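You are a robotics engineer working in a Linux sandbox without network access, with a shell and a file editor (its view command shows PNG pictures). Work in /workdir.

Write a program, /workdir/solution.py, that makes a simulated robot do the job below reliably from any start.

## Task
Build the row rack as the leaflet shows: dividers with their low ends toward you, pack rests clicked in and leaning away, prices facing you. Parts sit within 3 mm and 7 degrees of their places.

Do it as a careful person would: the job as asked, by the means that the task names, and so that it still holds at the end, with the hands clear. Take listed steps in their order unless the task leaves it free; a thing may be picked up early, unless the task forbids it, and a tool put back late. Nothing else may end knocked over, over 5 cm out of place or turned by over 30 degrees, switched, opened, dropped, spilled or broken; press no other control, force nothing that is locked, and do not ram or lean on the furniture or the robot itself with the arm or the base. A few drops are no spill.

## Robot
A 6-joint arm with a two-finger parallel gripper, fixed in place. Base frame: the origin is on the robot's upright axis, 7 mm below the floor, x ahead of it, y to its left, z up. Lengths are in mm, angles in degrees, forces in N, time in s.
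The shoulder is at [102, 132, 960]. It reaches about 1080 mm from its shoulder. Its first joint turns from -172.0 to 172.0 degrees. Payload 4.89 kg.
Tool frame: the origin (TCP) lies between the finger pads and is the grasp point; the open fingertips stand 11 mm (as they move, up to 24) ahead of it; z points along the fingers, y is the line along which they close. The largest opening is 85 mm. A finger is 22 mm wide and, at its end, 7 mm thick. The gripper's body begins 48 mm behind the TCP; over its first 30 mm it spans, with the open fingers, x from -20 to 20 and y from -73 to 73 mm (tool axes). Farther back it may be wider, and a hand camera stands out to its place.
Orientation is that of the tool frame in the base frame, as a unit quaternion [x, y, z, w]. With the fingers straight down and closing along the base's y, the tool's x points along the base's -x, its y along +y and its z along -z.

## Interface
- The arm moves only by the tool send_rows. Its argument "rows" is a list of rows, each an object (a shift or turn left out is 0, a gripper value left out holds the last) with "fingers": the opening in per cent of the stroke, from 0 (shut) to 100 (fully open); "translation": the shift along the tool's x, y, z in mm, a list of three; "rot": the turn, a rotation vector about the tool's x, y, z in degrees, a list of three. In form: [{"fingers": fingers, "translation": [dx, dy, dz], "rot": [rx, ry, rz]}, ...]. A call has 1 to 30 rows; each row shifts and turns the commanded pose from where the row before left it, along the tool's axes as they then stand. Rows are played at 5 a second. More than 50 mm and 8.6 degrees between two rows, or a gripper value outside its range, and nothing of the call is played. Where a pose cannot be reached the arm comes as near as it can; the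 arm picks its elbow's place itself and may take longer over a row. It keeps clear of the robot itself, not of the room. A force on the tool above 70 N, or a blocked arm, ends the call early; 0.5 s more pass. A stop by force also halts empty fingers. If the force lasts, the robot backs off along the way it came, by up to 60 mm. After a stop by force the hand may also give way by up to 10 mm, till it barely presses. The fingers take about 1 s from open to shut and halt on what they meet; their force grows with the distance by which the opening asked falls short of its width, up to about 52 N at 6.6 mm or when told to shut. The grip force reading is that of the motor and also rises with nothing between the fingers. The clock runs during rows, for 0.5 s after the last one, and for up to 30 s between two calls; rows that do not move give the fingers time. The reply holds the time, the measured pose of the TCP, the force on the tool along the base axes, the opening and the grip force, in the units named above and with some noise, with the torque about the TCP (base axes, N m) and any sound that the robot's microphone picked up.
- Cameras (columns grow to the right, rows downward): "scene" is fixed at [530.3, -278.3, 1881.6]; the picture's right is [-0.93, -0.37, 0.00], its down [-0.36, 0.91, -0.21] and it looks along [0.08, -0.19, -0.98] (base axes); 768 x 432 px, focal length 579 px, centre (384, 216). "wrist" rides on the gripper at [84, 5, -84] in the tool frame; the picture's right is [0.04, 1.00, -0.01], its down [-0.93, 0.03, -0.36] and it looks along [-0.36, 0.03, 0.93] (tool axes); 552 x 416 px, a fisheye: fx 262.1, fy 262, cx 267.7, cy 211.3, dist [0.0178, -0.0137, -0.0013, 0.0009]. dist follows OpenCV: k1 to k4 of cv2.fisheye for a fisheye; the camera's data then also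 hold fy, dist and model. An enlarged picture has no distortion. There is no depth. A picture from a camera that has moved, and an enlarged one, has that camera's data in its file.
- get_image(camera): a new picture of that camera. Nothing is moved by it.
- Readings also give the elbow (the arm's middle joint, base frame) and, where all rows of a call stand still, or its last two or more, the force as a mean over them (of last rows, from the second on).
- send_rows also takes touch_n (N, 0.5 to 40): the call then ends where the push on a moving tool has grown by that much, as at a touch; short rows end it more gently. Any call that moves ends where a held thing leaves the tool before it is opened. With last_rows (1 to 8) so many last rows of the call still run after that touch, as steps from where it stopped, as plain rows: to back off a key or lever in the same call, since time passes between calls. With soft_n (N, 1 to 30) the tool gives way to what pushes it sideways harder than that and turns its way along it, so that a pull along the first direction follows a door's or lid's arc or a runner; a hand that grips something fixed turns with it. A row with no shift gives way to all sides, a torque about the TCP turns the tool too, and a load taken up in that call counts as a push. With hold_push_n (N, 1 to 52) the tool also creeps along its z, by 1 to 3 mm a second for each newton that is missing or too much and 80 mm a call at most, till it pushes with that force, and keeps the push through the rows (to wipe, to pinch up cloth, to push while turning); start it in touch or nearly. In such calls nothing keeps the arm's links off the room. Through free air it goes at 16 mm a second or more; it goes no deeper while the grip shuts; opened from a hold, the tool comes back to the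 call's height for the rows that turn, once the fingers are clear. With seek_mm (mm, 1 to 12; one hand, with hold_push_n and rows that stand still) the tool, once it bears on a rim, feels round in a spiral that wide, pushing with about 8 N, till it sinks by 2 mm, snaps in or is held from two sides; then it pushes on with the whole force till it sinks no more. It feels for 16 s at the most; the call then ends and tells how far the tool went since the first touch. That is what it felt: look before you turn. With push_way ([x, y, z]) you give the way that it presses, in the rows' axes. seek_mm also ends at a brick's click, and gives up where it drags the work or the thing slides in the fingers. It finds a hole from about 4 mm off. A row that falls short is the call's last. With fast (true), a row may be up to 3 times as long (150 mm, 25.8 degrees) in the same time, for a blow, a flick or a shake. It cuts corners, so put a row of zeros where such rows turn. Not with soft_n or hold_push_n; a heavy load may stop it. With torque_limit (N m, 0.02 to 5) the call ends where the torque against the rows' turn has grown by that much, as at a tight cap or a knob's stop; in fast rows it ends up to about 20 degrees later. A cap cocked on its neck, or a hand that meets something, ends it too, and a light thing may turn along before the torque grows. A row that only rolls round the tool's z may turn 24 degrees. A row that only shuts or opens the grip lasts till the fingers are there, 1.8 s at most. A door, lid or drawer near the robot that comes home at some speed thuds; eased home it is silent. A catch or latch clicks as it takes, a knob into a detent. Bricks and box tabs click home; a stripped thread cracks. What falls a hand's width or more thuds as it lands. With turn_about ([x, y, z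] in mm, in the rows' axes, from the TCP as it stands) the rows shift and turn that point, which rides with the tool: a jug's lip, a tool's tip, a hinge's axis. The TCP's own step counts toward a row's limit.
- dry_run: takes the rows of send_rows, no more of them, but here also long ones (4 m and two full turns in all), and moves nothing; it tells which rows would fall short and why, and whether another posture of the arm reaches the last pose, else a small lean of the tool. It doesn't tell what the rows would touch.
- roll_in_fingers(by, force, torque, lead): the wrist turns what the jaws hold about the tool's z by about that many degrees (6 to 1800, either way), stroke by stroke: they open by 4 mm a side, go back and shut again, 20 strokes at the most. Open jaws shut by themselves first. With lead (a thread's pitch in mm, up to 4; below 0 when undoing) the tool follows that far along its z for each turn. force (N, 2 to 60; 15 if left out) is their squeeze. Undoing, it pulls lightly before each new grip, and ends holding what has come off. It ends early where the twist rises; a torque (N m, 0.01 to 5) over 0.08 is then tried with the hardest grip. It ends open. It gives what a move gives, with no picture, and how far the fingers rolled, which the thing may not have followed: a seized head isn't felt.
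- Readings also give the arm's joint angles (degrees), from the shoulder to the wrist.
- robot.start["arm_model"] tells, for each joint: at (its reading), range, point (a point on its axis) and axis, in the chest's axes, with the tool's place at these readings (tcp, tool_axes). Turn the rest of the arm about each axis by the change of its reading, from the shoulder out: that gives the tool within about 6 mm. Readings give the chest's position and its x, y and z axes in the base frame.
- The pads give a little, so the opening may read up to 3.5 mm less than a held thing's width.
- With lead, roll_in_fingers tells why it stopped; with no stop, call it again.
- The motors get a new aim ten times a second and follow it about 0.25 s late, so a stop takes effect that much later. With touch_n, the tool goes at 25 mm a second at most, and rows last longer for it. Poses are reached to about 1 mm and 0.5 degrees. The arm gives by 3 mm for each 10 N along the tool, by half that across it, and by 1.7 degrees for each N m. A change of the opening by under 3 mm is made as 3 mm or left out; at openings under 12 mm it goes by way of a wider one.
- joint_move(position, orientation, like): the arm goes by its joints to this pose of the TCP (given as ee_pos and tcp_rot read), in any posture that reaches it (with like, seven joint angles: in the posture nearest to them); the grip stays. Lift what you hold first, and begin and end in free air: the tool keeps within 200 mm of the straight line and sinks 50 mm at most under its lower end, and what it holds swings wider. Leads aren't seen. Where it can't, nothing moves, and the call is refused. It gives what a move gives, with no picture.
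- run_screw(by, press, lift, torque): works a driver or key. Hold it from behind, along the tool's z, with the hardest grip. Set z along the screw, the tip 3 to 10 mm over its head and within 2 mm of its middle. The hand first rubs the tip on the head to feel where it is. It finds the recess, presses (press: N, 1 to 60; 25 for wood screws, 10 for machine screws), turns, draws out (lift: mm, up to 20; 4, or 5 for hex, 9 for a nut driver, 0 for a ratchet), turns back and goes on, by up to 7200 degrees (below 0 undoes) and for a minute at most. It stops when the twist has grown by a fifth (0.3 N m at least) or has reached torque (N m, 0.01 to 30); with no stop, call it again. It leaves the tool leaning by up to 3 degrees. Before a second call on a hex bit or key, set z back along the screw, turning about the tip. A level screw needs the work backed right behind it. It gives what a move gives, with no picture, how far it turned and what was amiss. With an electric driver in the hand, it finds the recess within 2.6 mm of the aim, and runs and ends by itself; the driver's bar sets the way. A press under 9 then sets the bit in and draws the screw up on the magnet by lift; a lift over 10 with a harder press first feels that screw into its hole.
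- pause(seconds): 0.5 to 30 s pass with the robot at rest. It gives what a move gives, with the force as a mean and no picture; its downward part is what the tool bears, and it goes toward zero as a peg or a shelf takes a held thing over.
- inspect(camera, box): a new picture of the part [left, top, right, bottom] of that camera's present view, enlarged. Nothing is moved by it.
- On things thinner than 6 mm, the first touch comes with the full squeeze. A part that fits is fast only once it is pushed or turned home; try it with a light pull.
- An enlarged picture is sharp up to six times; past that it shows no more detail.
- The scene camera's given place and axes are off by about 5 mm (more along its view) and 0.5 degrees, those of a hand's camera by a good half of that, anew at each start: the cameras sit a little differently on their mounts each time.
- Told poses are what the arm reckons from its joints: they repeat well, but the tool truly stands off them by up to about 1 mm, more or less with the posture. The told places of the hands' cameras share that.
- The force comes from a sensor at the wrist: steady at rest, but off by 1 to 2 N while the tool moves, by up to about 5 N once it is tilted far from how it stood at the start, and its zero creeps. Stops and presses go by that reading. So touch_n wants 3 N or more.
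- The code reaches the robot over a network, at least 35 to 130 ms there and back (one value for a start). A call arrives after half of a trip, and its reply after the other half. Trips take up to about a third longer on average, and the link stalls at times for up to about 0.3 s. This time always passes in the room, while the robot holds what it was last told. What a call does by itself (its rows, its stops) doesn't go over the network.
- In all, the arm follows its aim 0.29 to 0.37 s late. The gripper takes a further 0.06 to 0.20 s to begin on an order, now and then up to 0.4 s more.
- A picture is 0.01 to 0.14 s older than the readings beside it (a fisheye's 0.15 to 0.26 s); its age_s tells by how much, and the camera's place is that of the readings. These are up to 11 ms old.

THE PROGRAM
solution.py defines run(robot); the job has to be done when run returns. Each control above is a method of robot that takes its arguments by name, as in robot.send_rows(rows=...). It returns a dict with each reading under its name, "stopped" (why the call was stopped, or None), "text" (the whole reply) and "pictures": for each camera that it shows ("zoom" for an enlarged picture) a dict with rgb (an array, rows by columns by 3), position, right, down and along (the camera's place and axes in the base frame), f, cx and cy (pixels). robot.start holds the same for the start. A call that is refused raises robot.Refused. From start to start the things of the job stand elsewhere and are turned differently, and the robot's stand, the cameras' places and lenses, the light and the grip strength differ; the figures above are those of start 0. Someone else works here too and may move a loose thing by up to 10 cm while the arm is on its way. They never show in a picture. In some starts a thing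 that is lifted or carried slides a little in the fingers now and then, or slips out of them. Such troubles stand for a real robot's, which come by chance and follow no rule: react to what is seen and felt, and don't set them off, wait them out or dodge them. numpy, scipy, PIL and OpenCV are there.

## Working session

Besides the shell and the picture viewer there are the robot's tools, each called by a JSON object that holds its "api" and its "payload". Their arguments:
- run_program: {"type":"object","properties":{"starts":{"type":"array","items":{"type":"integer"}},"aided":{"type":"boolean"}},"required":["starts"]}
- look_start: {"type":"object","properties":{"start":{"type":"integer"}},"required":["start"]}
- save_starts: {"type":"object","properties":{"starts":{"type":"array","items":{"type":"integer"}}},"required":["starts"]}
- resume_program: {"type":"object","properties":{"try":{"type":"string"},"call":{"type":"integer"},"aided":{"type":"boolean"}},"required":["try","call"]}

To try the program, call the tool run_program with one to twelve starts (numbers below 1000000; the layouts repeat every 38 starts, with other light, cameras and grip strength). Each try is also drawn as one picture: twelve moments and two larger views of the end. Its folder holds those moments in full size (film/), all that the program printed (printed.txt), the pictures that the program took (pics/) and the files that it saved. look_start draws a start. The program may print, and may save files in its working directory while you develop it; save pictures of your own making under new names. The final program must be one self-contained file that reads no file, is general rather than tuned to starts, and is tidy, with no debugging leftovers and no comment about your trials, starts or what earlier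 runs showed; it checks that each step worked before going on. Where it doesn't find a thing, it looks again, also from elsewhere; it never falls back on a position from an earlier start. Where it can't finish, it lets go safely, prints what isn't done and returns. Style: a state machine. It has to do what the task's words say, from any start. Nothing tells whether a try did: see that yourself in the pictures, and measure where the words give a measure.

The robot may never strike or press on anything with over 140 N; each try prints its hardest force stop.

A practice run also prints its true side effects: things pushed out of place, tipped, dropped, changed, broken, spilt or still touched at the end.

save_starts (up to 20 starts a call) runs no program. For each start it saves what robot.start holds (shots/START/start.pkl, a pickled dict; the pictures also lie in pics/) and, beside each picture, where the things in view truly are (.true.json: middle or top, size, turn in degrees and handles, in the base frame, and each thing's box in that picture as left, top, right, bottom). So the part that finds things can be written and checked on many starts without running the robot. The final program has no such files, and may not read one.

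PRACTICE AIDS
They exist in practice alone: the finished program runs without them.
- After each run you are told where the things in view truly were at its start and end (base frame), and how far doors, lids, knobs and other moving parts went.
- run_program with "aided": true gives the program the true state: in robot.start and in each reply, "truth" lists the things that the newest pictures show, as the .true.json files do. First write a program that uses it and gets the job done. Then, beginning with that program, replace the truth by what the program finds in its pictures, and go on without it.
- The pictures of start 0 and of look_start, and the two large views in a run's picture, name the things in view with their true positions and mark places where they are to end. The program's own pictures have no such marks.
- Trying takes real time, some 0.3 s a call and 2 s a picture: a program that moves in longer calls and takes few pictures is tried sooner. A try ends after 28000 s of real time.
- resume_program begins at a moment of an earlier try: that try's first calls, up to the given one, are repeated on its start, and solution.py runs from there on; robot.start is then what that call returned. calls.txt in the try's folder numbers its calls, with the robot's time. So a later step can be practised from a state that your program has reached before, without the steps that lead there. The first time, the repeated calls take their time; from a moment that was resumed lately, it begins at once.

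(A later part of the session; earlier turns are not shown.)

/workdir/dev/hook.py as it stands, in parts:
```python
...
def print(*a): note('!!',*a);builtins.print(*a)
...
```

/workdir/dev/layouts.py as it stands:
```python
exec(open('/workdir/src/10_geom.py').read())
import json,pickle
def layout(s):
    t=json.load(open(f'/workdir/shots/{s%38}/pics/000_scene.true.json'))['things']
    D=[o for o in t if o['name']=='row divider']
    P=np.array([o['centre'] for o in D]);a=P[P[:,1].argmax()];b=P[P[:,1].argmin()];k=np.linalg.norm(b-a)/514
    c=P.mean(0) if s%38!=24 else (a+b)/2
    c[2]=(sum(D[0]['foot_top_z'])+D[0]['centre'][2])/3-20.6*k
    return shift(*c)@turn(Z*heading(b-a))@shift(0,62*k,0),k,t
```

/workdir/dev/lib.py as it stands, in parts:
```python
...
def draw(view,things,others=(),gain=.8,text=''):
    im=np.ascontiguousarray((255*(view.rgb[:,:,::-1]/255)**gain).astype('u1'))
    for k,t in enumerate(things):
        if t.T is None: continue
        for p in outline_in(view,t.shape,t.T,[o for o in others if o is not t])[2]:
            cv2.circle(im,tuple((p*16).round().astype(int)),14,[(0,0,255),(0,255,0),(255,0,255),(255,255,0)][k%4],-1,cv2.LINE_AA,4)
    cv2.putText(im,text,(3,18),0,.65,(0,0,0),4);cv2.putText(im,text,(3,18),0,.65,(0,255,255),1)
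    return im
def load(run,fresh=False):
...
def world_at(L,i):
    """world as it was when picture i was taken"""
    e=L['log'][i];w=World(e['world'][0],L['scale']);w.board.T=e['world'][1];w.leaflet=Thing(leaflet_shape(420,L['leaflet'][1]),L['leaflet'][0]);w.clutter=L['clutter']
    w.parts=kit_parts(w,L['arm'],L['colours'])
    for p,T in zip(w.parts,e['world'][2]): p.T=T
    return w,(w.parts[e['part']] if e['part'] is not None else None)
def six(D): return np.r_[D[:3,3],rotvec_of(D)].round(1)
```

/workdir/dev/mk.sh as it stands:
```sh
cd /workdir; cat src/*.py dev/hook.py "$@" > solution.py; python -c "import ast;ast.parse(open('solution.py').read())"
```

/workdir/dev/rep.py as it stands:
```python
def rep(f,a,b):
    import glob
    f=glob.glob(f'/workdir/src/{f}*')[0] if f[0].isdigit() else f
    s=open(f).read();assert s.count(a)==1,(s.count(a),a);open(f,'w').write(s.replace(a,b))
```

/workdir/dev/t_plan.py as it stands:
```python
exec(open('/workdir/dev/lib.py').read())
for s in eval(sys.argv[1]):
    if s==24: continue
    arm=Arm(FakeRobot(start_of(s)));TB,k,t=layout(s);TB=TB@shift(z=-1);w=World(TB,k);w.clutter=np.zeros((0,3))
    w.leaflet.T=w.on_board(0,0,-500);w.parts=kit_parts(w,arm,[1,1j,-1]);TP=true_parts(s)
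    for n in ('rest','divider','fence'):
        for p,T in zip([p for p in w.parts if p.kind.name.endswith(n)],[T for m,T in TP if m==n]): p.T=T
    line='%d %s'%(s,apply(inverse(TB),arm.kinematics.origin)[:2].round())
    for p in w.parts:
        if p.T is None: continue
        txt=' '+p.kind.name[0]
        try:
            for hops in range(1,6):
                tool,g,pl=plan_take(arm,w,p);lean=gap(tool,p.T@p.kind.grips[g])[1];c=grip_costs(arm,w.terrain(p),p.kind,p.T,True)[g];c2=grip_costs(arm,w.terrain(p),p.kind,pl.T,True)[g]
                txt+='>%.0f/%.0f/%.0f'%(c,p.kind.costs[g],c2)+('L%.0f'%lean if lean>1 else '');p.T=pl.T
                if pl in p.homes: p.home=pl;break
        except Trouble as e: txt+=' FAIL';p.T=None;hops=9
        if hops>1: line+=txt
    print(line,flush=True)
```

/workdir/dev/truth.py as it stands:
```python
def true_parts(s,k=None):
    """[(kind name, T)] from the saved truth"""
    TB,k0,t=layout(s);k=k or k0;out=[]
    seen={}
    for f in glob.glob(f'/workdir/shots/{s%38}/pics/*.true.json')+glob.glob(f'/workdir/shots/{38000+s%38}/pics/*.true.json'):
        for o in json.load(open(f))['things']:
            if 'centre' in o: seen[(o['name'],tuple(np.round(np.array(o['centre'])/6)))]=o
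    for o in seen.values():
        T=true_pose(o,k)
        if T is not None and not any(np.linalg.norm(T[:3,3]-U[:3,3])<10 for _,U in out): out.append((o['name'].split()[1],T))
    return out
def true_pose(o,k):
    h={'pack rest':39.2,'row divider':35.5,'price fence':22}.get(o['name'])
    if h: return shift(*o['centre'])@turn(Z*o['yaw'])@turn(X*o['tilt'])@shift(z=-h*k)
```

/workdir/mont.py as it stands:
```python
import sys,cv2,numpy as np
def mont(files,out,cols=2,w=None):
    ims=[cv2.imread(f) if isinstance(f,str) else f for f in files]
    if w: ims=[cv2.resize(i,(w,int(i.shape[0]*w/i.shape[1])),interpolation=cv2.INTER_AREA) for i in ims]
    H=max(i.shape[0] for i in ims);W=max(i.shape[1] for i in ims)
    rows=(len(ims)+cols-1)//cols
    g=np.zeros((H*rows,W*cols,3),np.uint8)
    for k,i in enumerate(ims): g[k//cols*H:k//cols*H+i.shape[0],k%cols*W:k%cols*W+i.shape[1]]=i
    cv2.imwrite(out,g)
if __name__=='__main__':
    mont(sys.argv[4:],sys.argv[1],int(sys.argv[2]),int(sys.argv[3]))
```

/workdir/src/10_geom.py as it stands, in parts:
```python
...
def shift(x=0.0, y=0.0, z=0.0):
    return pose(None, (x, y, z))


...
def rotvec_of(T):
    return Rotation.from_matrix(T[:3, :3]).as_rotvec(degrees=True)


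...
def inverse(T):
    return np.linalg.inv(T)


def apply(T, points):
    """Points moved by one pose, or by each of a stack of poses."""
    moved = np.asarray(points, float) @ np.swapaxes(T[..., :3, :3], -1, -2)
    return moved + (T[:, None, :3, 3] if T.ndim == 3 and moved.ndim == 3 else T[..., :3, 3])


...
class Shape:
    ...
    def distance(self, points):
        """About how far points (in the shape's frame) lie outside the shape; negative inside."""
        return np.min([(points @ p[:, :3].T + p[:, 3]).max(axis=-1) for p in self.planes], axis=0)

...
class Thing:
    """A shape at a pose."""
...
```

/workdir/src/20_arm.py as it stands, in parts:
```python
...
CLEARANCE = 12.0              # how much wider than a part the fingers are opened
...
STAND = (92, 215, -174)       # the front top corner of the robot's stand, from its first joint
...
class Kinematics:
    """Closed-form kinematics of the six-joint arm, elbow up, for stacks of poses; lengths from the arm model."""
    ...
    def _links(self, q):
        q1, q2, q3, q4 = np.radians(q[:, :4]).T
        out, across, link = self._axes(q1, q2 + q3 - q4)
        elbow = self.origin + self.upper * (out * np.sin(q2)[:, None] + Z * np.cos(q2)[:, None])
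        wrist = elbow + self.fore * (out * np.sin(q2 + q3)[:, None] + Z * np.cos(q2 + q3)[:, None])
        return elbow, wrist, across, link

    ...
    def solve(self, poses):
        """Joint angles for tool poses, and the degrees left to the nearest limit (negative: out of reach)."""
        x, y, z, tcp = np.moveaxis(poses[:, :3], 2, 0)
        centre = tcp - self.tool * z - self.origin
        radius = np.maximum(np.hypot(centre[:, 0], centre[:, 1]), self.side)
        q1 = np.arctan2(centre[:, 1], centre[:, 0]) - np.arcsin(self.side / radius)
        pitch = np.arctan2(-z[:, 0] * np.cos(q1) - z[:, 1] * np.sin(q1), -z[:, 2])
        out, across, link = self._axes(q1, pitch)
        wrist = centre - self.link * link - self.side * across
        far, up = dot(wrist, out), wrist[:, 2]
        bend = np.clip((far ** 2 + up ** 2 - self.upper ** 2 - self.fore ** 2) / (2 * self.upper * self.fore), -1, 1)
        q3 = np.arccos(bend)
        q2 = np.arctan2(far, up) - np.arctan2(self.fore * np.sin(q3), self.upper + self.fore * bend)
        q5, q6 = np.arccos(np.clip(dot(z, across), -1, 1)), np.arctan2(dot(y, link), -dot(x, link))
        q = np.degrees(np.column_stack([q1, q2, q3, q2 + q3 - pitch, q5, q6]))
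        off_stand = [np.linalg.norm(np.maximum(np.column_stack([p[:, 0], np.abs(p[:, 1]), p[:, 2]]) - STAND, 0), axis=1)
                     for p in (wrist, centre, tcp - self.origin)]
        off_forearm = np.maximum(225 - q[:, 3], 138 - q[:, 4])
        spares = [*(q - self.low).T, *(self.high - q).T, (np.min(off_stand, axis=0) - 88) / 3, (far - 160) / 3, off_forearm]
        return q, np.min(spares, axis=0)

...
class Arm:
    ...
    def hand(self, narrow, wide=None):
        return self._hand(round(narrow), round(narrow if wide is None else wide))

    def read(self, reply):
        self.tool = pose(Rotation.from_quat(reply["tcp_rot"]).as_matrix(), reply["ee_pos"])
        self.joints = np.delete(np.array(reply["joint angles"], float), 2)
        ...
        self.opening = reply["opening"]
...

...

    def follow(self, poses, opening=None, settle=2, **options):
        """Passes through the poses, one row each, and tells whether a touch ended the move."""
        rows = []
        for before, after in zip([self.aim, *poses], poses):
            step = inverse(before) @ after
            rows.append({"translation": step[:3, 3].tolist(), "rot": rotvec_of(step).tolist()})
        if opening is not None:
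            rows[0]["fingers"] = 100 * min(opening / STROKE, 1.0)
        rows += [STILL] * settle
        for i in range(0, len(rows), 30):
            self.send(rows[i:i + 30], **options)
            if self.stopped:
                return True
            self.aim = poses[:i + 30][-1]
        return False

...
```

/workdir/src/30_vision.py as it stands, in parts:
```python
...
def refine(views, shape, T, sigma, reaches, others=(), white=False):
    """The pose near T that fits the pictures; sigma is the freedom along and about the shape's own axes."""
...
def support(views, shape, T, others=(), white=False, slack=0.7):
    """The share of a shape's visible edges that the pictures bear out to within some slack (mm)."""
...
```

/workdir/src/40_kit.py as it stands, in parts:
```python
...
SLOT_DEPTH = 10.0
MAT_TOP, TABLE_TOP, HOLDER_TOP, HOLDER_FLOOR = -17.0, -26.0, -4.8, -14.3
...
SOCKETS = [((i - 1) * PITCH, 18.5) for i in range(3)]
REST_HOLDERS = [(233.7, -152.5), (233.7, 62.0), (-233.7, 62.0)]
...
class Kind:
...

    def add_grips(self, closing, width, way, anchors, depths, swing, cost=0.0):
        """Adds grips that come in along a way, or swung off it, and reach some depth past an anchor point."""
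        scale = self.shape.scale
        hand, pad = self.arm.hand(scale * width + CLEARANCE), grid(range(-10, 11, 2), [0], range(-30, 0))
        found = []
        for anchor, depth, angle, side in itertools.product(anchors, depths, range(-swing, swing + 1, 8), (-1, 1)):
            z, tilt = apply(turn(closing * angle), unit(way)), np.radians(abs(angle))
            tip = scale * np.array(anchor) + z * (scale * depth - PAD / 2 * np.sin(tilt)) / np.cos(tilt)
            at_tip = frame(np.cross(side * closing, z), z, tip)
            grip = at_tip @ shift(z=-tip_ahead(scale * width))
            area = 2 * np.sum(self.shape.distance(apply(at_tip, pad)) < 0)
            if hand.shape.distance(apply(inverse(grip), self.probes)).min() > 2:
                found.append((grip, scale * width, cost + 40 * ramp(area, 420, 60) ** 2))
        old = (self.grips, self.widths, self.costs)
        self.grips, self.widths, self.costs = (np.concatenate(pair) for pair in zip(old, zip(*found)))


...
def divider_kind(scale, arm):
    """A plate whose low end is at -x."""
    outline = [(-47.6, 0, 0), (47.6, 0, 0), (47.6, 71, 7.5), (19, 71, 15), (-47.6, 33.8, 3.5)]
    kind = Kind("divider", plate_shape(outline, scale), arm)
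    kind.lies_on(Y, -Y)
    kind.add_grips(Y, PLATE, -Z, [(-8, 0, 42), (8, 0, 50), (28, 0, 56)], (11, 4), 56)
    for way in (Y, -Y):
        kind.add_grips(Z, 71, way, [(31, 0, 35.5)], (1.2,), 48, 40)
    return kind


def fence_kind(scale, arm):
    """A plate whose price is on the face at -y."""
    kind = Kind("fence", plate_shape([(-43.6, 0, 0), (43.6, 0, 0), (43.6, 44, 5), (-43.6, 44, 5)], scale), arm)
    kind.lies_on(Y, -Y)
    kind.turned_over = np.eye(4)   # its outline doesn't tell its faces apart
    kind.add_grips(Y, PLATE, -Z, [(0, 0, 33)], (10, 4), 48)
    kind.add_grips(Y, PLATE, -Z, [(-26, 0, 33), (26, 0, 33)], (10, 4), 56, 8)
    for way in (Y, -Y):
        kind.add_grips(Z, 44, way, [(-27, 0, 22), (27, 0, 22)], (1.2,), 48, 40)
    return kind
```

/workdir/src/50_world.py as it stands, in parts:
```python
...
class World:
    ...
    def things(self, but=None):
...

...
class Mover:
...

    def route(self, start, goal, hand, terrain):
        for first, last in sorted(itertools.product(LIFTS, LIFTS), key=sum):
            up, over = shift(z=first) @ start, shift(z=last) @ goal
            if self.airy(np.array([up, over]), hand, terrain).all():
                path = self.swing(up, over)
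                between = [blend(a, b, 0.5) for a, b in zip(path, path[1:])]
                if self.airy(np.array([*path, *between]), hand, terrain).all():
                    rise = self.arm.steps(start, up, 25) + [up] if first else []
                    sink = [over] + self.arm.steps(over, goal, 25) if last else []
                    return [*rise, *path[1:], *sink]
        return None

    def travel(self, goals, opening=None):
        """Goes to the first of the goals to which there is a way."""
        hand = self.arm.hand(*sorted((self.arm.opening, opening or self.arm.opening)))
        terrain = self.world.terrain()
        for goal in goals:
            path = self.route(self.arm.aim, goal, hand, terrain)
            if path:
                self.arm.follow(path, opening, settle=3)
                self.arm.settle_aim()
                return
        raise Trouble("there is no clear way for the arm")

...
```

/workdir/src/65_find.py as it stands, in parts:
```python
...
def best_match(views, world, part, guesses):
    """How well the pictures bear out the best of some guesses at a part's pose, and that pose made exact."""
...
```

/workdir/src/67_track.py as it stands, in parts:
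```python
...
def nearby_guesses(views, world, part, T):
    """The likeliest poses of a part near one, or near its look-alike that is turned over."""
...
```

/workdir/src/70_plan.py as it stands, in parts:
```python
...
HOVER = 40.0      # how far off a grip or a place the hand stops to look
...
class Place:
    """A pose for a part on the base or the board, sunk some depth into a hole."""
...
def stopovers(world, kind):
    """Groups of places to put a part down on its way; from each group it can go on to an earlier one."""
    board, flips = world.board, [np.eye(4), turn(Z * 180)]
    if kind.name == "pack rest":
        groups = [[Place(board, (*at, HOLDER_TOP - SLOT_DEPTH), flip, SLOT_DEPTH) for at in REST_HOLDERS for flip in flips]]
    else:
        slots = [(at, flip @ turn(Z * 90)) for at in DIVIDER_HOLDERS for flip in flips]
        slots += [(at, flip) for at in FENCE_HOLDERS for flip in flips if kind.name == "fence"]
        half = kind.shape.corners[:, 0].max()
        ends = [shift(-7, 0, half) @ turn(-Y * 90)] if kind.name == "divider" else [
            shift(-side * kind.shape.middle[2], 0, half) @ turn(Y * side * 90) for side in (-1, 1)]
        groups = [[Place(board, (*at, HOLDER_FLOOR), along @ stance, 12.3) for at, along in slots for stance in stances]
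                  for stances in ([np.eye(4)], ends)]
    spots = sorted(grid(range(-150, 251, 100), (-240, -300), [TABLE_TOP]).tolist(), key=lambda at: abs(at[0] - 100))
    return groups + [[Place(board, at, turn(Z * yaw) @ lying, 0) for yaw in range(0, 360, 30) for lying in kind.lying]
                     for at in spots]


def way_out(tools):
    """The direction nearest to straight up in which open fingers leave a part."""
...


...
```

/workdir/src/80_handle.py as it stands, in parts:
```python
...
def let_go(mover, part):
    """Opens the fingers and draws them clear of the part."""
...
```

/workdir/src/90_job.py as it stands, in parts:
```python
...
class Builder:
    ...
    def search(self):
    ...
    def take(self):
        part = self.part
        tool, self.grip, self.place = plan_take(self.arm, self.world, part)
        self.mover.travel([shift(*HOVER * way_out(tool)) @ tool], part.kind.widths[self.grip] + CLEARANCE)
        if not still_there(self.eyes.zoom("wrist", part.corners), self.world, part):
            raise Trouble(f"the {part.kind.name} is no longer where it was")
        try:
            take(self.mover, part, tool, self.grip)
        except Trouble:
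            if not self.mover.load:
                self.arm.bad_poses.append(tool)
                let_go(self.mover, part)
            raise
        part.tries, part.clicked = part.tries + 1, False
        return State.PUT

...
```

```bash
cd /workdir && sh dev/mk.sh; cat > /tmp/a2.py <<'E'
exec(open('/workdir/dev/lib.py').read())
import re,collections
import matplotlib;matplotlib.use('Agg');import matplotlib.pyplot as plt
E
python /tmp/a2.py 2>&1 | tail -1
cat > dev/reachdata.py <<'E'
exec(open('/workdir/dev/lib.py').read())
import re,collections
OK=[];BAD=[];TXT=[]
for f in sorted(glob.glob('runs/02[57]*/reach.pkl')):
  st,out=pickle.load(open(f,'rb'));K=Kinematics(st)
  for far,tilt,q,P,rep in out:
    m=re.search(r'short: row ([\d, ]+)',rep['text']);bad=np.zeros(30,bool)
    if not m and 'every row' not in rep['text']: continue
    if m: bad[[int(x)-1 for x in m[1].split(',')]]=1
    n=np.argmax(bad) if m else 30
    P=shift(*-K.origin)@np.array(P)
    OK+=list(P[:n])
    if m and n>5: BAD.append(P[n]);TXT.append(rep['text'])
K.origin=np.zeros(3);OK=np.array(OK);BAD=np.array(BAD)
E
cat > /tmp/a2.py <<'E'
exec(open('/workdir/dev/reachdata.py').read())
q,sp=K.solve(BAD);print(len(OK),len(BAD),(sp>0).sum())
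i=np.flatnonzero(sp>0)
for j in i[np.argsort(q[i,5])][::2]: print(q[j].round(),sp[j].round())
print(TXT[i[0]])
qo,so=K.solve(OK)
for lo in range(-180,180,20):
    m=(qo[:,5]>=lo)&(qo[:,5]<lo+20);print(lo,[int(qo[m&(qo[:,3]>=a)&(qo[:,3]<a+20),4].max(initial=0)) for a in range(60,260,20)])
E
python /tmp/a2.py
```

```text
ModuleNotFoundError: No module named 'matplotlib'
24179 423 219
[ -48.   -1.  129.  108.  154. -154.] 8.0
[  42.   17.  109.  101.  152. -153.] 10.0
[ -65.    7.  135.  198.  160. -150.] 2.0
[ -47.   27.  108.  151.  154. -149.] 8.0
[  15.   12.  133.  123.  150. -147.] 12.0
[  45.   12.  129.  161.  152. -147.] 10.0
[ -68.   -5.  138.  121.  148. -145.] 14.0
[ -56.   17.  127.  151.  148. -144.] 14.0
[ -57.   37.   88.  159.  148. -142.] 14.0
[ -47.   18.  110.  116.  148. -141.] 14.0
[ -41.   24.  115.  159.  148. -137.] 14.0
[  42.   23.  124.  212.  154. -136.] 8.0
[  36.   26.  102.  187.  150. -134.] 12.0
[  22.    9.  115.  100.  148. -134.] 14.0
[ -48.   29.   98.  112.  148. -133.] 14.0
[  43.   19.  108.   77.  150. -133.] 12.0
[ -37.   24.  123.  126.  148. -131.] 14.0
[ -36.   23.  110.  184.  150. -130.] 12.0
[  15.   31.   91.  166.  148. -130.] 14.0
[  45.   22.  110.  105.  148. -129.] 14.0
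[ -71.   27.   98.   86.  150. -127.] 12.0
[  34.   -4.  134.  173.  148. -125.] 14.0
[  45.   -5.  133.  204.  152. -125.] 10.0
[  39.   29.  104.   81.  150. -122.] 12.0
[  43.   21.  111.  105.  148. -121.] 14.0
[  32.   25.   95.   91.  150. -120.] 12.0
[ -38.   19.  121.  158.  148. -118.] 14.0
[ -70.   15.  108.  106.  148. -117.] 14.0
[ -58.    4.  131.   96.  148. -114.] 14.0
[ -60.   31.   87.  162.  148. -112.] 14.0
[  38.   33.   82.  170.  148. -112.] 14.0
[  17.    2.  133.  164.  148. -110.] 14.0
[  35.   27.  104.  122.  148. -109.] 14.0
[  42.   22.  105.  180.  150. -106.] 12.0
[  11.   -1.  141.  211.  152. -104.] 10.0
[ -48.   18.  125.  148.  148. -100.] 14.0
[ -40.   21.   99.   77.  152. -100.] 10.0
[ 47.  27. 116. 112. 152. -96.] 10.0
[ 23.  30.  87. 193. 152. -95.] 10.0
[-68.  32.  95. 104. 152. -93.] 10.0
[-59.   4. 121. 185. 154. -91.] 8.0
[-38.  19. 105. 143. 152. -90.] 10.0
[ 14.  23. 101. 137. 154. -88.] 8.0
[-34.  -4. 147. 156. 154. -83.] 8.0
[-60.   2. 133. 114. 156. -81.] 6.0
[-55.   5. 130.  89. 160. -79.] 2.0
[ 16.  28.  94.  77. 162. -76.] 0.0
[ 42.  28.  88. 115. 160. -74.] 2.0
[ 46.  33.  93. 135. 160. -74.] 2.0
[-36.  18. 110. 154. 160. -73.] 2.0
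[-47.  16. 132. 222. 158.   9.] 3.0
[-62.  14. 136. 115. 156.  26.] 6.0
[-63.  16. 117. 201. 160.  28.] 2.0
[-51.  19. 125.  74. 152.  32.] 10.0
[-69.   5. 122. 160. 152.  32.] 10.0
[ 40.   6. 128. 177. 156.  33.] 6.0
[ 41.  27.  96. 153. 150.  34.] 12.0
[ 10.  22. 113. 108. 148.  36.] 14.0
[-53.  22. 113. 202. 156.  37.] 6.0
[ 20. -13. 141. 122. 148.  40.] 14.0
[ 12.  10. 118. 134. 148.  41.] 14.0
[-52.   8. 117.  70. 150.  43.] 12.0
[-69.  17. 117. 202. 152.  44.] 10.0
[-42.  -6. 136. 181. 150.  47.] 12.0
[-50.  13. 122. 171. 148.  48.] 14.0
[ 15.   1. 130. 120. 148.  49.] 14.0
[-39.   1. 126. 123. 148.  49.] 14.0
[-37.  38.  88. 176. 148.  50.] 14.0
[ 28.   1. 133. 183. 150.  51.] 12.0
[-53.  31.  86. 145. 148.  52.] 14.0
[-39.   4. 144. 223. 154.  53.] 2.0
[-33.   9. 145. 172. 148.  55.] 12.0
[ 49.  -8. 146.  90. 150.  56.] 11.0
[-45.   7. 132.  92. 148.  59.] 14.0
[ 29.  31.  98. 152. 148.  59.] 14.0
[-54.  26. 106. 204. 152.  60.] 10.0
[-57.  39.  86. 190. 150.  62.] 12.0
[ 30.  22. 123. 203. 152.  63.] 10.0
[ 32.  28. 147. 120. 145.  64.] 1.0
[-66.  28. 101.  93. 148.  64.] 14.0
[-69.  40.  91.  70. 150.  65.] 12.0
[ 19.  -1. 133. 198. 152.  67.] 10.0
[-63.  38.  87. 195. 150.  69.] 12.0
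[-63.  31. 102. 165. 148.  70.] 14.0
[ 36.  39.  88. 134. 148.  72.] 14.0
[ 38.  15. 123. 206. 152.  73.] 10.0
[ 15.  34.  95. 126. 148.  76.] 14.0
[ 27.  33.  95. 171. 150.  76.] 12.0
[-67.  -0. 148. 124. 150.  79.] 9.0
[ 47.  15. 132. 159. 150.  80.] 12.0
[-64.  21. 124. 187. 150.  80.] 12.0
[ 30.  26.  93. 110. 150.  82.] 12.0
[ 43.  26.  96.  55. 154.  82.] 8.0
[ 45.  17. 109.  91. 152.  83.] 10.0
[-52.   5. 124.  70. 154.  83.] 8.0
[ 45.  20. 119. 140. 150.  85.] 12.0
[ 20.  24.  98. 153. 152.  88.] 10.0
[-60.  38.  83. 113. 154.  90.] 8.0
[-49.  24.  96. 106. 154.  93.] 8.0
[ 33.  -9. 134.  88. 156.  94.] 6.0
[ 10.   9. 117. 110. 156.  95.] 6.0
[-56.  -6. 147. 143. 154.  96.] 8.0
[ 15.  21. 101.  65. 160.  97.] 2.0
[ 21.  25. 104. 153. 156. 100.] 6.0
[-67.  16. 130. 202. 160. 103.] 2.0
[-59.  29.  94. 160. 158. 105.] 4.0
[-66.  15. 117. 113. 160. 105.] 2.0
[ 48.  19. 102.  88. 162. 106.] 0.0
[ 21.  32. 100. 131. 160. 108.] 2.0
[ 11.  13. 126. 137. 162. 114.] 0.0
would fall short: row 11, 12, 13, 14, 15, 16, 17, 18, 19, 20, 21, 22, 23, 24, 25, 26, 27, 28, 29, 30 (row 11: the arm would meet the robot's body; short by 7.0 mm and 0.0 degrees; another posture of the arm reaches the last pose)
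-180 [167, 167, 168, 168, 168, 168, 168, 162, 123, 0]
-160 [153, 89, 152, 168, 168, 168, 166, 156, 91, 52]
-140 [147, 148, 146, 146, 146, 148, 148, 152, 150, 140]
-120 [149, 147, 146, 146, 146, 148, 150, 150, 141, 141]
-100 [150, 90, 154, 152, 152, 154, 152, 154, 136, 125]
-80 [168, 166, 157, 161, 162, 160, 164, 168, 168, 144]
-60 [168, 168, 167, 168, 164, 168, 168, 168, 98, 98]
-40 [168, 168, 167, 168, 168, 168, 168, 168, 147, 147]
-20 [168, 167, 168, 168, 168, 168, 168, 168, 147, 141]
0 [167, 167, 168, 168, 168, 168, 168, 168, 156, 144]
20 [167, 148, 154, 168, 168, 168, 168, 157, 149, 141]
40 [150, 148, 145, 146, 146, 148, 148, 152, 152, 144]
60 [149, 149, 145, 148, 148, 148, 150, 152, 110, 67]
80 [157, 153, 153, 152, 152, 154, 148, 0, 0, 0]
100 [165, 165, 163, 162, 160, 160, 164, 158, 0, 0]
120 [167, 168, 168, 168, 168, 168, 168, 168, 0, 0]
140 [168, 168, 168, 168, 168, 168, 168, 168, 168, 0]
160 [168, 168, 168, 168, 168, 168, 168, 168, 164, 0]
```

```bash
cd /workdir && cat > /tmp/a2.py <<'E'
exec(open('/workdir/dev/reachdata.py').read())
def feats(P):
    q,sp=K.solve(P);el,wr,ac,li=K._links(q);far=np.hypot(wr[:,0],wr[:,1]);c=P[:,:3,3]-K.tool*P[:,:3,2]
    st=[np.linalg.norm(np.maximum(np.column_stack([p[:, 0], np.abs(p[:, 1]), p[:, 2]]) - STAND, 0), axis=1) for p in (wr,c,P[:,:3,3])]
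    f=144+20*np.sin(np.radians(q[:,5]-53))**2-q[:,4];g=np.maximum(225 - q[:, 3], 138 - q[:, 4])
    return q,far,wr[:,2],np.min(st,axis=0),f,g,np.argmin(st,axis=0)
q,far,up,st,f,g,w=feats(BAD);m=(f>0)&(st>88)
for j in np.flatnonzero(m)[np.argsort(up[m])][::2]: print(q[j].round(),far[j].round(),up[j].round(),st[j].round(),g[j].round())
q,far,up,st,f,g,w=feats(OK)
for u in range(-170,50,15):
    m=(up>=u)&(up<u+15);print(u,far[m].min().round(),q[m,2].max().round(1),st[m].min().round())
E
python /tmp/a2.py
```

```text
[  4.  60. 148. 275. 115.  44.] 184.0 -136.0 99.0 23.0
[ 23.  54. 154. 277. 107.  -5.] 157.0 -96.0 94.0 31.0
[ -9.  52. 154. 271.  56. -36.] 161.0 -88.0 109.0 82.0
[-24.  50. 156. 175.  30.  38.] 154.0 -80.0 106.0 108.0
[ 35.  50. 156. 238.  79. -33.] 154.0 -80.0 100.0 59.0
[-46.  50. 156. 261.  68. -48.] 154.0 -80.0 95.0 70.0
[ 14.  51. 156. 248. 122. -67.] 151.0 -80.0 108.0 16.0
[ 36.  50. 156. 276.  34.   0.] 153.0 -80.0 99.0 104.0
[-12.  48. 157. 198.  91. -54.] 152.0 -72.0 116.0 47.0
[ 13.  29. 160. 260. 118. -12.] 145.0 -16.0 165.0 20.0
[-16.  26. 160. 247. 114.  29.] 144.0 -8.0 172.0 24.0
[-55.  20. 159. 187.  50. -13.] 150.0 8.0 182.0 88.0
[-28.  16. 161. 238. 138. -19.] 141.0 16.0 193.0 -0.0
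-170 174.0 146.7 7.0
-155 166.0 149.1 7.0
-140 166.0 150.6 7.0
-125 164.0 152.2 7.0
-110 158.0 154.2 7.0
-95 155.0 155.7 7.0
-80 151.0 156.9 7.0
-65 151.0 157.8 7.0
-50 151.0 158.5 7.0
-35 151.0 159.0 7.0
-20 145.0 160.1 7.0
-5 144.0 160.2 2.0
10 141.0 160.4 2.0
25 141.0 160.1 0.0
40 269.0 141.4 217.0
```

```bash
cd /workdir && grep -B9 -A22 "slipped" runs/026_start38003/trace.txt | cut -c1-170; echo ......; grep -B14 -A22 "did not go in" runs/026_start38003/trace.txt | cut -c1-170
```

```text
 457.9 LOCATE 1 real 440
 467.6   match 0.92 [99, 100, 101] [ 332.8  -85.7   -5.2    6.2 -145.  -102.1] vs guess [-0.5  0.4  0.2  0.4  0.5 -0.2]
 467.6 TAKE 1 real 448
 467.6   plan grip 444 w 35 cost 45 tilt 32 -> stop [  86. -293.   -6.] tilt 32 1.8s
 481.1   still True 102 0.93
 484.4      #233 12 {'touch_n': 6} [ 0.5 -1.4 -0. ] F [0.7 1.  2.7] o 46.7  
 486.1      #234 1  [ 0.2 -1.2  1.4] F [0.8 1.2 4.5] o 0.0 stopped in row 1: the held thing left the  
 487.2      #235 1  [ 0.2 -1.1  1.6] F [0.4 0.8 3.3] o 12.0  
 489.4      #236 7  [ 0.1 -1.1 41.6] F [0.3 1.6 1.8] o 12.0  
 489.4 !! TAKE: the part slipped out of the fingers
 489.4 CHOOSE 1 real 480
 489.4 LOCATE 1 real 480
 489.4 SEARCH 1 real 480
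 508.7   match 0.82 [103, 106, 109] [ 345.5  -85.8   -5.9    3.8 -145.  -103.6] vs guess [-0.7  0.1 -1.1 -0.8 -0.5  0.2]
 508.7   match 0.67 [103, 106, 109] [345.4 -85.5 -11.7 -89.4  -2.2   2.4] vs guess [-1.4  0.1 -0.5  0.6  0.7  0.1]
 508.7   match 0.45 [103, 106, 109] [346.6 -87.8 -12.8 -68.   69.   78.4] vs guess [ 3.1  0.4 -2.8 -1.3 -2.9  5.6]
 508.7   match 0.43 [103, 106, 109] [349.9 -97.5 -12.4 -86.1  -5.9   4.3] vs guess [-5.5  0.8  2.5  3.7  5.  -1.3]
 508.7   match 0.45 [103, 106, 109] [347.3 -85.3  -7.1 -56.5 -75.5 -49.8] vs guess [ 2.5 -0.1  0.4  1.5 -0.4  4.8]
 508.7   match 0.40 [103, 106, 109] [ 341.8    3.5  -12.9    3.8 -122.2  130.9] vs guess [-3.4  1.4  2.   3.9  6.5 -2.6]
 508.7   match 0.42 [103, 106, 109] [346.3 -73.3  -8.  -11.6 143.2 106.6] vs guess [ 3.8 -1.3  1.2 -2.9 -0.  -5.6]
 508.7   match 0.44 [103, 106, 109] [343.7 -71.8 -13.3 -90.3  -2.    2. ] vs guess [ 0.1  1.7 -1.4 -0.2  1.  -0. ]
 508.7   match 0.82 [103, 106, 109] [ 345.5  -85.8   -5.9    3.8 -144.9 -103.6] vs guess [   3.9  -13.     3.5    3.5  -34.9 -143. ]
 508.7   match 0.05 [103, 106, 109] [ 356.4   -3.5   24.5  -79.3 -106.6  -98.4] vs guess [ -29.8  -41.4   49.   -69.1  -25.2 -127. ]
 508.7   match 0.00 [103, 106, 109] [ 390.5   28.2   15.9  -46.5   21.7 -118.2] vs guess [ 1.9 -1.9 -1.9 -1.4 -1.2 -3.6]
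 546.4   match 0.92 [112, 113, 114] [ 345.6  -85.4   -5.5    3.4 -145.7 -102.5] vs guess [-0.2  0.5  0.2  0.8 -0.1  0.2]
 546.4 TAKE 1 real 596
 546.4   plan grip 198 w 35 cost 10 tilt 8 -> stop [  86. -293.   -6.] tilt 8 2.5s
 553.5   still True 115 0.93
 556.8      #263 12 {'touch_n': 6} [ 0.7  0.3 -0.6] F [0.2 0.8 1. ] o 46.7  
 558.4      #264 1  [ 0.8  0.4 -0.4] F [0.1 0.8 1.1] o 36.1  
 560.3      #265 4 {'touch_n': 15} [ 0.5  0.5 17.7] F [0.1 0.3 0.4] o 36.1  
 560.3   took [-0.4  0.  -0.4  0.   0.1  0. ]
......
 911.4 TAKE 3 real 924
 911.4   plan grip 14 w 4 cost 0 tilt 1 -> home [-158.    3.  -10.] tilt 0 0.7s
 918.2   still True 162 0.96
 921.5      #430 12 {'touch_n': 6} [ 0.3 -0.1  0. ] F [ 0.4 -0.2  0.9] o 15.6  
 923.1      #431 1  [ 0.2 -0.1  0.1] F [0.9 0.1 1.2] o 3.9  
 925.0      #432 4 {'touch_n': 15} [ 0.3 -0.2 17.7] F [ 0.3  0.1 -0.4] o 3.9  
 925.0   took [ 0.1  0.   0.1  0.  -0.2  0. ]
 925.0 PUT 3 real 933
 927.0   host True [163] [0.9  0.52 0.91] [ 0.1 -0.6 -0.  -0.   0.  -0.3]
 928.5      #435 3  [-0.4  0.2 32.3] F [ 0.2 -0.1  1.2] o 3.9  
 930.3      #436 5 {'touch_n': 6} [ 0.5  0.1 15.2] F [0.6 0.3 0.4] o 3.9  
 933.1      #437 11 {'touch_n': 6} [ 0.1  0.5 -3.7] F [0.  0.7 5.4] o 3.9 stopped in row 11: the force on the tool c 
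 933.1   lower False [ 0.5 -0.1 -3.7 -0.   0.  -0.1]
 935.3      #438 7  [ 0.   0.2 36.5] F [0.2 0.5 0.6] o 3.9  
 935.3 !! PUT: the divider did not go in
 935.3 RETHINK 3 real 945
 941.8   load 0.92 [164, 165] in tool [-0.5 -0.  -3.3  0.2  0.  -0.2]
 941.8 PUT 3 real 952
 954.0   host True [166] [0.95 0.52 0.12] [-0.1  0.1  0.   0.   0.   0.2]
 955.5      #445 3  [ 0.2  0.  32. ] F [0.8 0.9 0.5] o 3.9  
 957.3      #446 5 {'touch_n': 6} [ 0.2  0.3 14.7] F [ 0.3 -0.2  0.5] o 3.9  
 959.8      #447 11 {'touch_n': 6} [ 0.3  0.2 -0.2] F [ 0.4 -0.5  1.9] o 3.9 stopped in row 10: the force on the tool c 
 959.8   lower True [ 0.2 -0.1 -0.2  0.1  0.  -0.1]
 961.2      #448 1  [ 0.3  0.2 -0.2] F [0.4 0.1 1.3] o 16.1  
 963.2      #449 6  [ 0.3  0.1 39.8] F [ 0.1  0.7 -0.2] o 16.1  
 963.2 CHOOSE 3 real 972
 963.2 LOCATE 3 real 972
 971.7   match 0.95 [167, 168, 169] [157.8   4.  -10.   -0.2   0.   89.7] vs guess [ 0.3  0.2  0.5 -0.2 -0.  -0. ]
 971.7   host True [167, 168, 169] [0.98 0.98 0.63] [-0.3 -0.3  0.   0.   0.   0.1]
 971.7   off place [ 0.4 -0.3  0.3 -0.1  0.  -0.2]
 971.7 CHOOSE 3 real 979
 971.7 LOCATE 4 real 979
 982.3   match 0.94 [170, 171, 172] [-218.8  -63.7  -14.9   -0.    -0.3  -90. ] vs guess [-0.3  0.5 -0.6  0.1 -0.2 -0.1]
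 982.3 TAKE 4 real 988
 982.3   plan grip 134 w 4 cost 0 tilt 0 -> home [-158.    3.  -10.] tilt 0 0.7s
 989.2   still True 173 0.95
 992.5      #464 12 {'touch_n': 6} [-0.   0.2 -0.5] F [0.8 0.2 1.2] o 16.3  
```

```bash
cd /workdir && grep -B12 -A22 "slipped" runs/026_start38006/trace.txt | cut -c1-170
```

```text
 555.0 CHOOSE 3 real 538
 555.0 LOCATE 4 real 538
 565.7   match 0.96 [101, 102, 103] [-204.8  -54.7  -14.     0.2    0.   -90. ] vs guess [-0.8 -0.8  0.1 -0.5  0.1 -0.6]
 565.7 TAKE 4 real 547
 565.7   plan grip 14 w 4 cost 0 tilt 0 -> home [146.   3. -10.] tilt 0 0.9s
 573.8   still True 104 0.87
 577.0      #298 12 {'touch_n': 6} [-0.3  0.2  0.2] F [ 0.3 -0.2 -0.1] o 16.0  
 578.5      #299 1  [0.  0.3 0.2] F [-0.3 -0.6 -0. ] o 3.6  
 580.3      #300 4 {'touch_n': 15} [-0.2  0.3 17.8] F [ 0.2 -0.2 -0.6] o 3.6  
 580.3   took [ 0.3  0.   0.2  0.  -0.2  0. ]
 580.3 PUT 4 real 558
 582.3      #301 30   F [ 0.4  0.2 -0.3] o 0.0 stopped in row 7: the held thing left the  
 582.3 !! PUT: the part slipped out of the fingers
 582.3 CHOOSE 4 real 560
 582.3 LOCATE 4 real 560
 582.3 SEARCH 4 real 560
 601.3   match 0.48 [105, 108, 111] [-99.2 -53.5   0.  -87.5  -0.9   1.2] vs guess [3.5 1.8 0.3 2.5 1.5 0.2]
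 601.3   match 0.56 [105, 108, 111] [-106.9  -49.3   10.1   -1.9  134.6  118.7] vs guess [ 1.8  8.3  2.8  7.2 -2.4 -0.9]
 601.3   match 0.26 [105, 108, 111] [-160.2    7.5   -5.1   73.2   57.1   78.5] vs guess [-3.3 -6.8 -2.4 -6.3  0.8 11.1]
 601.3   match 0.50 [105, 108, 111] [ -99.5   66.7   -2.3    1.9 -119.5  134.4] vs guess [-3.4  4.1 -1.1  6.7 -1.9 -1. ]
 601.3   match 0.17 [105, 108, 111] [-159.    -8.7   -1.9   66.3   66.6   70.8] vs guess [-0.2 -3.7 -0.6 -3.6  3.1 -0.2]
 601.3   match 0.33 [105, 108, 111] [-49.2  66.5  -5.   72.2  -4.7   3.9] vs guess [ -3.1  -6.9   0.6 -18.1  -7.4   4.6]
 601.3   match 0.09 [105, 108, 111] [-94.1 -54.8  -1.3 -92.1  -2.   -0.5] vs guess [-4.2  3.1 -1.5 -2.1  1.9 -1.4]
 601.3   match 0.26 [105, 108, 111] [-112.6  -54.7   -1.8  -82.9   -3.5   -1. ] vs guess [ 2.8  3.6 -0.   6.9  1.3 -3. ]
 601.3   match 0.65 [105, 108, 111] [-190.   -58.8  -20.6    0.2  -11.8  -91.2] vs guess [-11.   10.2  67.9  -1.1 154.9  -8.4]
 601.3   match 0.27 [105, 108, 111] [-204.5   43.9    2.8  129.5  -23.6   19.9] vs guess [ -16.   -14.3  -32.6   -3.5  -55.1 -131.6]
 601.3   match 0.53 [105, 108, 111] [-109.9 -122.8  -29.4    0.8   -1.3    1.5] vs guess [22.9 21.1 13.4  0.7 -1.2 -1.3]
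 639.6   match 0.79 [114, 115, 116] [-204.5  -55.4  -13.9   -2.4    1.8  -90. ] vs guess [ -2.1 -13.6   8.9 -10.3   6.9   1.7]
 639.6 TAKE 4 real 646
 639.6   plan grip 14 w 4 cost 0 tilt 3 -> home [146.   3. -10.] tilt 0 0.6s
 647.1   still True 117 0.84
 650.3      #328 12 {'touch_n': 6} [-0.1 -0.8 -0.7] F [ 0.3 -0.1 -0.2] o 16.0  
 651.8      #329 1  [-0.2 -0.9 -0.6] F [ 0.7  0.3 -0.1] o 3.6  
 653.6      #330 4 {'touch_n': 15} [-0.2 -0.8 17.8] F [ 0.2 -0.  -0.4] o 3.6  
 653.6   took [-0.9  0.  -0.6  0.  -0.2  0. ]
```

```bash
cd /workdir && cat > /tmp/e.py <<'E'
exec(open('/workdir/dev/rep.py').read())
rep('20','''        spares = [*(q - self.low).T, *(self.high - q).T, (np.min(off_stand, axis=0) - 88) / 3, (far - 160) / 3, off_forearm]
        return q, np.min(spares, axis=0)''','''        off_wrist = 144 + 20 * np.sin(q6 - np.radians(53)) ** 2 - q[:, 4]
        off_body = np.minimum(np.min(off_stand, axis=0) - 88, far - 160) / 3
        return q, np.min([*(q - self.low).T, *(self.high - q).T, off_forearm, off_wrist, off_body], axis=0)''')
rep('20','''    def follow(self, poses, opening=None, settle=2, **options):
        """Passes through the poses, one row each, and tells whether a touch ended the move."""
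        rows = []
        for before, after in zip([self.aim, *poses], poses):
            step = inverse(before) @ after
            rows.append({"translation": step[:3, 3].tolist(), "rot": rotvec_of(step).tolist()})
''','''    def rows(self, poses):
        steps = [inverse(before) @ after for before, after in zip([self.aim, *poses], poses)]
        return [{"translation": step[:3, 3].tolist(), "rot": rotvec_of(step).tolist()} for step in steps]

    def can_follow(self, poses):
        return "fall short" not in self.robot.dry_run(rows=self.rows(poses[::-1 - len(poses) // 30][::-1]))["text"]

    def follow(self, poses, opening=None, settle=2, **options):
        """Passes through the poses, one row each, and tells whether a touch ended the move."""
        rows = self.rows(poses)
''')
rep('50','''    def route(self, start, goal, hand, terrain):
''','''    def routes(self, start, goal, hand, terrain):
        """Clear ways up, across and down from one pose to another, the lowest first."""
''')
rep('50','''                    return [*rise, *path[1:], *sink]
        return None
''','''                    yield [*rise, *path[1:], *sink]
''')
rep('50','''            path = self.route(self.arm.aim, goal, hand, terrain)
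''','''            path = next(filter(self.arm.can_follow, self.routes(self.arm.aim, goal, hand, terrain)), None)
''')
rep('40','''            if hand.shape.distance(apply(inverse(grip), self.probes)).min() > 2:''','''            if area >= least_area and hand.shape.distance(apply(inverse(grip), self.probes)).min() > 2:''')
rep('40','''depths, swing, cost=0.0):''','''depths, swing, cost=0.0, least_area=100):''')
rep('40','''[(31, 0, 35.5)], (1.2,), 48, 40)''','''[(31, 0, 35.5)], (1.2,), 48, 40, 0)''')
rep('40','''(27, 0, 22)], (1.2,), 48, 40)''','''(27, 0, 22)], (1.2,), 48, 40, 0)''')
rep('70','''        groups = [[Place(board, (*at, HOLDER_TOP - SLOT_DEPTH), flip, SLOT_DEPTH) for at in REST_HOLDERS for flip in flips]]
''','''        groups = [[Place(board, (*at, HOLDER_TOP - SLOT_DEPTH), flip, SLOT_DEPTH) for at in REST_HOLDERS for flip in flips],
                  [Place(world.base, (*at, -SLOT_DEPTH), flips[1], SLOT_DEPTH) for at in SOCKETS]]
''')
rep('90','''        self.mover.travel([shift(*HOVER * way_out(tool)) @ tool], part.kind.widths[self.grip] + CLEARANCE)
''','''        self.arm.bad_poses.append(tool)
        self.mover.travel([shift(*HOVER * way_out(tool)) @ tool], part.kind.widths[self.grip] + CLEARANCE)
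''')
rep('90','''                self.arm.bad_poses.append(tool)
                let_go(self.mover, part)
            raise
''','''                let_go(self.mover, part)
            raise
        self.arm.bad_poses.pop()
''')
E
python /tmp/e.py && (python dev/t_plan.py "[14,15,3]" & python dev/t_plan.py "[31,6,11]"; wait); awk '$1>900 && $1<912' runs/026_start38003/trace.txt | cut -c1-150; grep -h "plan grip" runs/026*/trace.txt | awk '$6>10{print $4,$8,$10,$12}' | sort -k2 -n | uniq -c | tr '\n' ';'
```

```text
31 [ 195. -616.] p>inf/21/24L14>0/0/0 p>1/11/1>10/20/7>4/40/4 p>0/8/0>10/20/7>4/40/4
14 [ 174. -623.] p>0/5/0>10/19/7>4/0/1 p>0/13/0>8/16/8>4/40/4 p>1/3/0>10/19/7>4/40/4
6 [  64. -782.] p>inf/30/9L7>0/1/0 p>6/17/9>0/1/0 p>0/1/0>7/17/9>0/1/0
15 [ 245. -618.] p>50/14/0>10/19/7>0/0/0 p>1/1/0>10/19/7>18/0/0
3 [ 184. -705.] p>1/1/2>10/16/7>0/0/0 p>inf/23/7L7>0/0/0 p>inf/26/35L14>8/0/0
11 [  34. -810.] p>2/10/2>7/15/9>0/0/0 p>19/2/7>7/15/9>0/0/0 p>0/2/0>7/15/9>0/0/0
 901.8      #421 6  [-0.7  1.3 39.7] F [ 0.5 -0.   0.7] o 16.1  
 901.8 CHOOSE 3 real 916
 901.8 LOCATE 3 real 916
 911.4   match 0.77 [159, 160, 161] [-158.6    5.3  -14.     0.7    1.2   89. ] vs guess [-0.2 -0.2 -3.6  1.3  0.1 -0.9]
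 911.4   host True [159, 160, 161] [0.94 0.94 0.6 ] [ 0.  -0.3 -0.   0.  -0.  -0.1]
 911.4   off place [ 0.9  0.2 -3.5  1.3  0.1 -1. ]
 911.4 TAKE 3 real 924
 911.4   plan grip 14 w 4 cost 0 tilt 1 -> home [-158.    3.  -10.] tilt 0 0.7s
     11 914 0 0 home;      1 17 1 5 stop;      1 18 1 1 stop;      1 18 1 2 stop;      1 18 1 7 stop;      1 8 1 39 stop;      6 914 1 0 home;      1 13 2 16 stop;      1 94 3 0 stop;      1 132 6 8 stop;      1 344 8 7 stop;      1 346 8 0 stop;      1 194 10 0 stop;      1 194 10 8 stop;      1 198 10 8 stop;      1 194 12 8 stop;      1 31 15 47 stop;      1 31 15 48 stop;      1 31 15 49 stop;      1 190 17 24 stop;      1 31 17 41 stop;      1 31 17 48 stop;     17 35 17 64 stop;      2 35 18 64 stop;      3 35 20 64 stop;      3 35 22 64 stop;      1 111 23 64 stop;      1 111 23 65 stop;      1 111 25 56 stop;      1 238 45 35 stop;      1 300 45 43 stop;      1 444 45 32 stop;      2 451 45 56 stop;
```

```bash
cd /workdir && cat > /tmp/b.py <<'E'
exec(open('/workdir/dev/lib.py').read())
L=load('026_start38003');w,p=world_at(L,159);V=[L['view'](i) for i in (159,160,161)];T0=p.T
G=nearby_guesses(V,w,p,T0)
for T in G:
    s,U=best_match(V,w,p,[T]);F=refine(V,p.shape,T,(5,5,5,8,8,8),(2,1.5,1),w.things(p))
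    print(six(inverse(T0)@T),round(s,2),U is not None and six(inverse(T0)@U),round(support(V,p.shape,F,w.things(p)),2),six(inverse(T0)@F))
s,U=best_match(V,w,p,G)
mont([draw(v,[Thing(p.shape,U)],w.things(p)) for v in V],'/tmp/m.png',3)
E
python /tmp/b.py; grep -h "off place" runs/026*/trace.txt | tr -d '[]' | awk '{d=sqrt($4^2+$5^2+$6^2);a=sqrt($7^2+$8^2+$9^2); if(d>1.3||a>2.5)print}'; grep -h "off place" runs/026*/trace.txt | wc -l
```

```text
[ 0.  0.  0. -0.  0. -0.] 0.77 [-0.2 -0.2 -3.6  1.3  0.1 -0.9] 0.5 [-0.1 -0.1 -0.  -0.2 -0.2 -1.8]
[ 0.2 -2.8  0.  -0.   0.  -0. ] 0.77 [-0.2 -0.2 -3.6  1.3  0.1 -0.9] 0.96 [-0.  -0.1 -0.1  3.5 -0.2  0.1]
[ 7.5  5.7 -5.6  6.1 -5.2  0. ] 0.76 [-0.2 -0.2 -3.6  1.3  0.1 -0.9] 0.49 [ 3.7 -0.4 -4.3  1.4 -3.3  0.4]
[-5.4 -3.3 -6.  -0.   0.  -0. ] 0.76 [-0.2 -0.2 -3.6  1.3  0.1 -0.9] 0.51 [-5.  -3.8 -3.2 -1.1  2.2 -0.4]
[ -2.6  -7.5  -5.6   8.9  -7.7 167.6] 0.32 [ -4.6  -9.3  -6.   13.   -4.2 167.4] 0.32 [ -4.5  -9.5  -6.4  11.4  -4.9 168.2]
[ 14.2 -12.8  -5.6  -9.    7.6 167.6] 0.33 [ 13.4 -13.5  -3.3 -10.8  11.2 165.3] 0.29 [ 13.1 -11.5  -5.9  -7.9   6.  166.6]
[   3.3    3.9   -2.6    8.1    9.6 -179.5] 0.33 [   0.8   -0.1   -4.5    2.9    4.3 -179.7] 0.34 [   0.5   -0.1   -5.1    2.     4.2 -179.8]
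 441.6   off place -0.6  0.6 -1.3  0.2  0.2  0. 
 667.3   off place  0.7  0.4  0.3  2.5 -0.2 -0.1
 914.0   off place -0.  -0.5 -0.2 -3.1 -0.1 -0.2
 953.5   off place -0.6 -0.  -0.5 -2.7  0.   0.2
 367.2   off place -1.2  0.9  0.  -0.   0.1  0.2
 546.2   off place  0.2 -1.   0.5 -4.4 -0.4 -0.4
 694.5   off place  1.1  0.8  0.1  0.6 -0.   0.3
 201.9   off place  0.7  0.3  1.1 -0.5  0.9  0.2
 911.4   off place  0.9  0.2 -3.5  1.3  0.1 -1. 
1127.5   off place  0.5 -0.1 -0.   2.7 -0.1  0. 
 160.1   off place  0.4  0.6 -1.1 -0.6 -0.3  0.3
 599.7   off place  0.7 -0.5 -1.   1.6 -0.1 -0.4
 641.5   off place -0.2 -0.1  0.   3.1  0.  -0.1
 754.9   off place  0.1 -0.1  0.   3.3 -0.2  0. 
 918.3   off place -0.3 -0.  -0.6 -2.6 -0.1 -0.1
 157.4   off place  0.6 -1.2 -0.3 -0.3  0.1  0.6
 443.4   off place  0.5 -2.5 -0.  -0.3  0.2  0.4
 505.1   off place -0.2  1.7 -1.  -0.  -0.1  0.8
 680.5   off place  1.3  0.6 -0.8 -0.1 -0.1  0.3
 725.4   off place  1.3  1.6 -1.   3.8 -0.   0. 
 780.6   off place -0.3  0.7 -0.6 -2.9 -0.1  0.1
 856.9   off place -0.   0.1 -1.5 -0.7  0.1 -0.7
 898.1   off place -0.1 -0.4 -1.3 -0.8  0.1 -0.4
 945.7   off place -0.2 -0.7 -1.3 -0.5 -0.   0. 
1041.8   off place  1.4  0.9 -0.3  0.1 -0.   0.1
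1096.3   off place  1.6  1.1 -0.3  0.3 -0.1  0.2
 550.2   off place 0.4 0.3 0.2 3.8 0.  0.3
100
```

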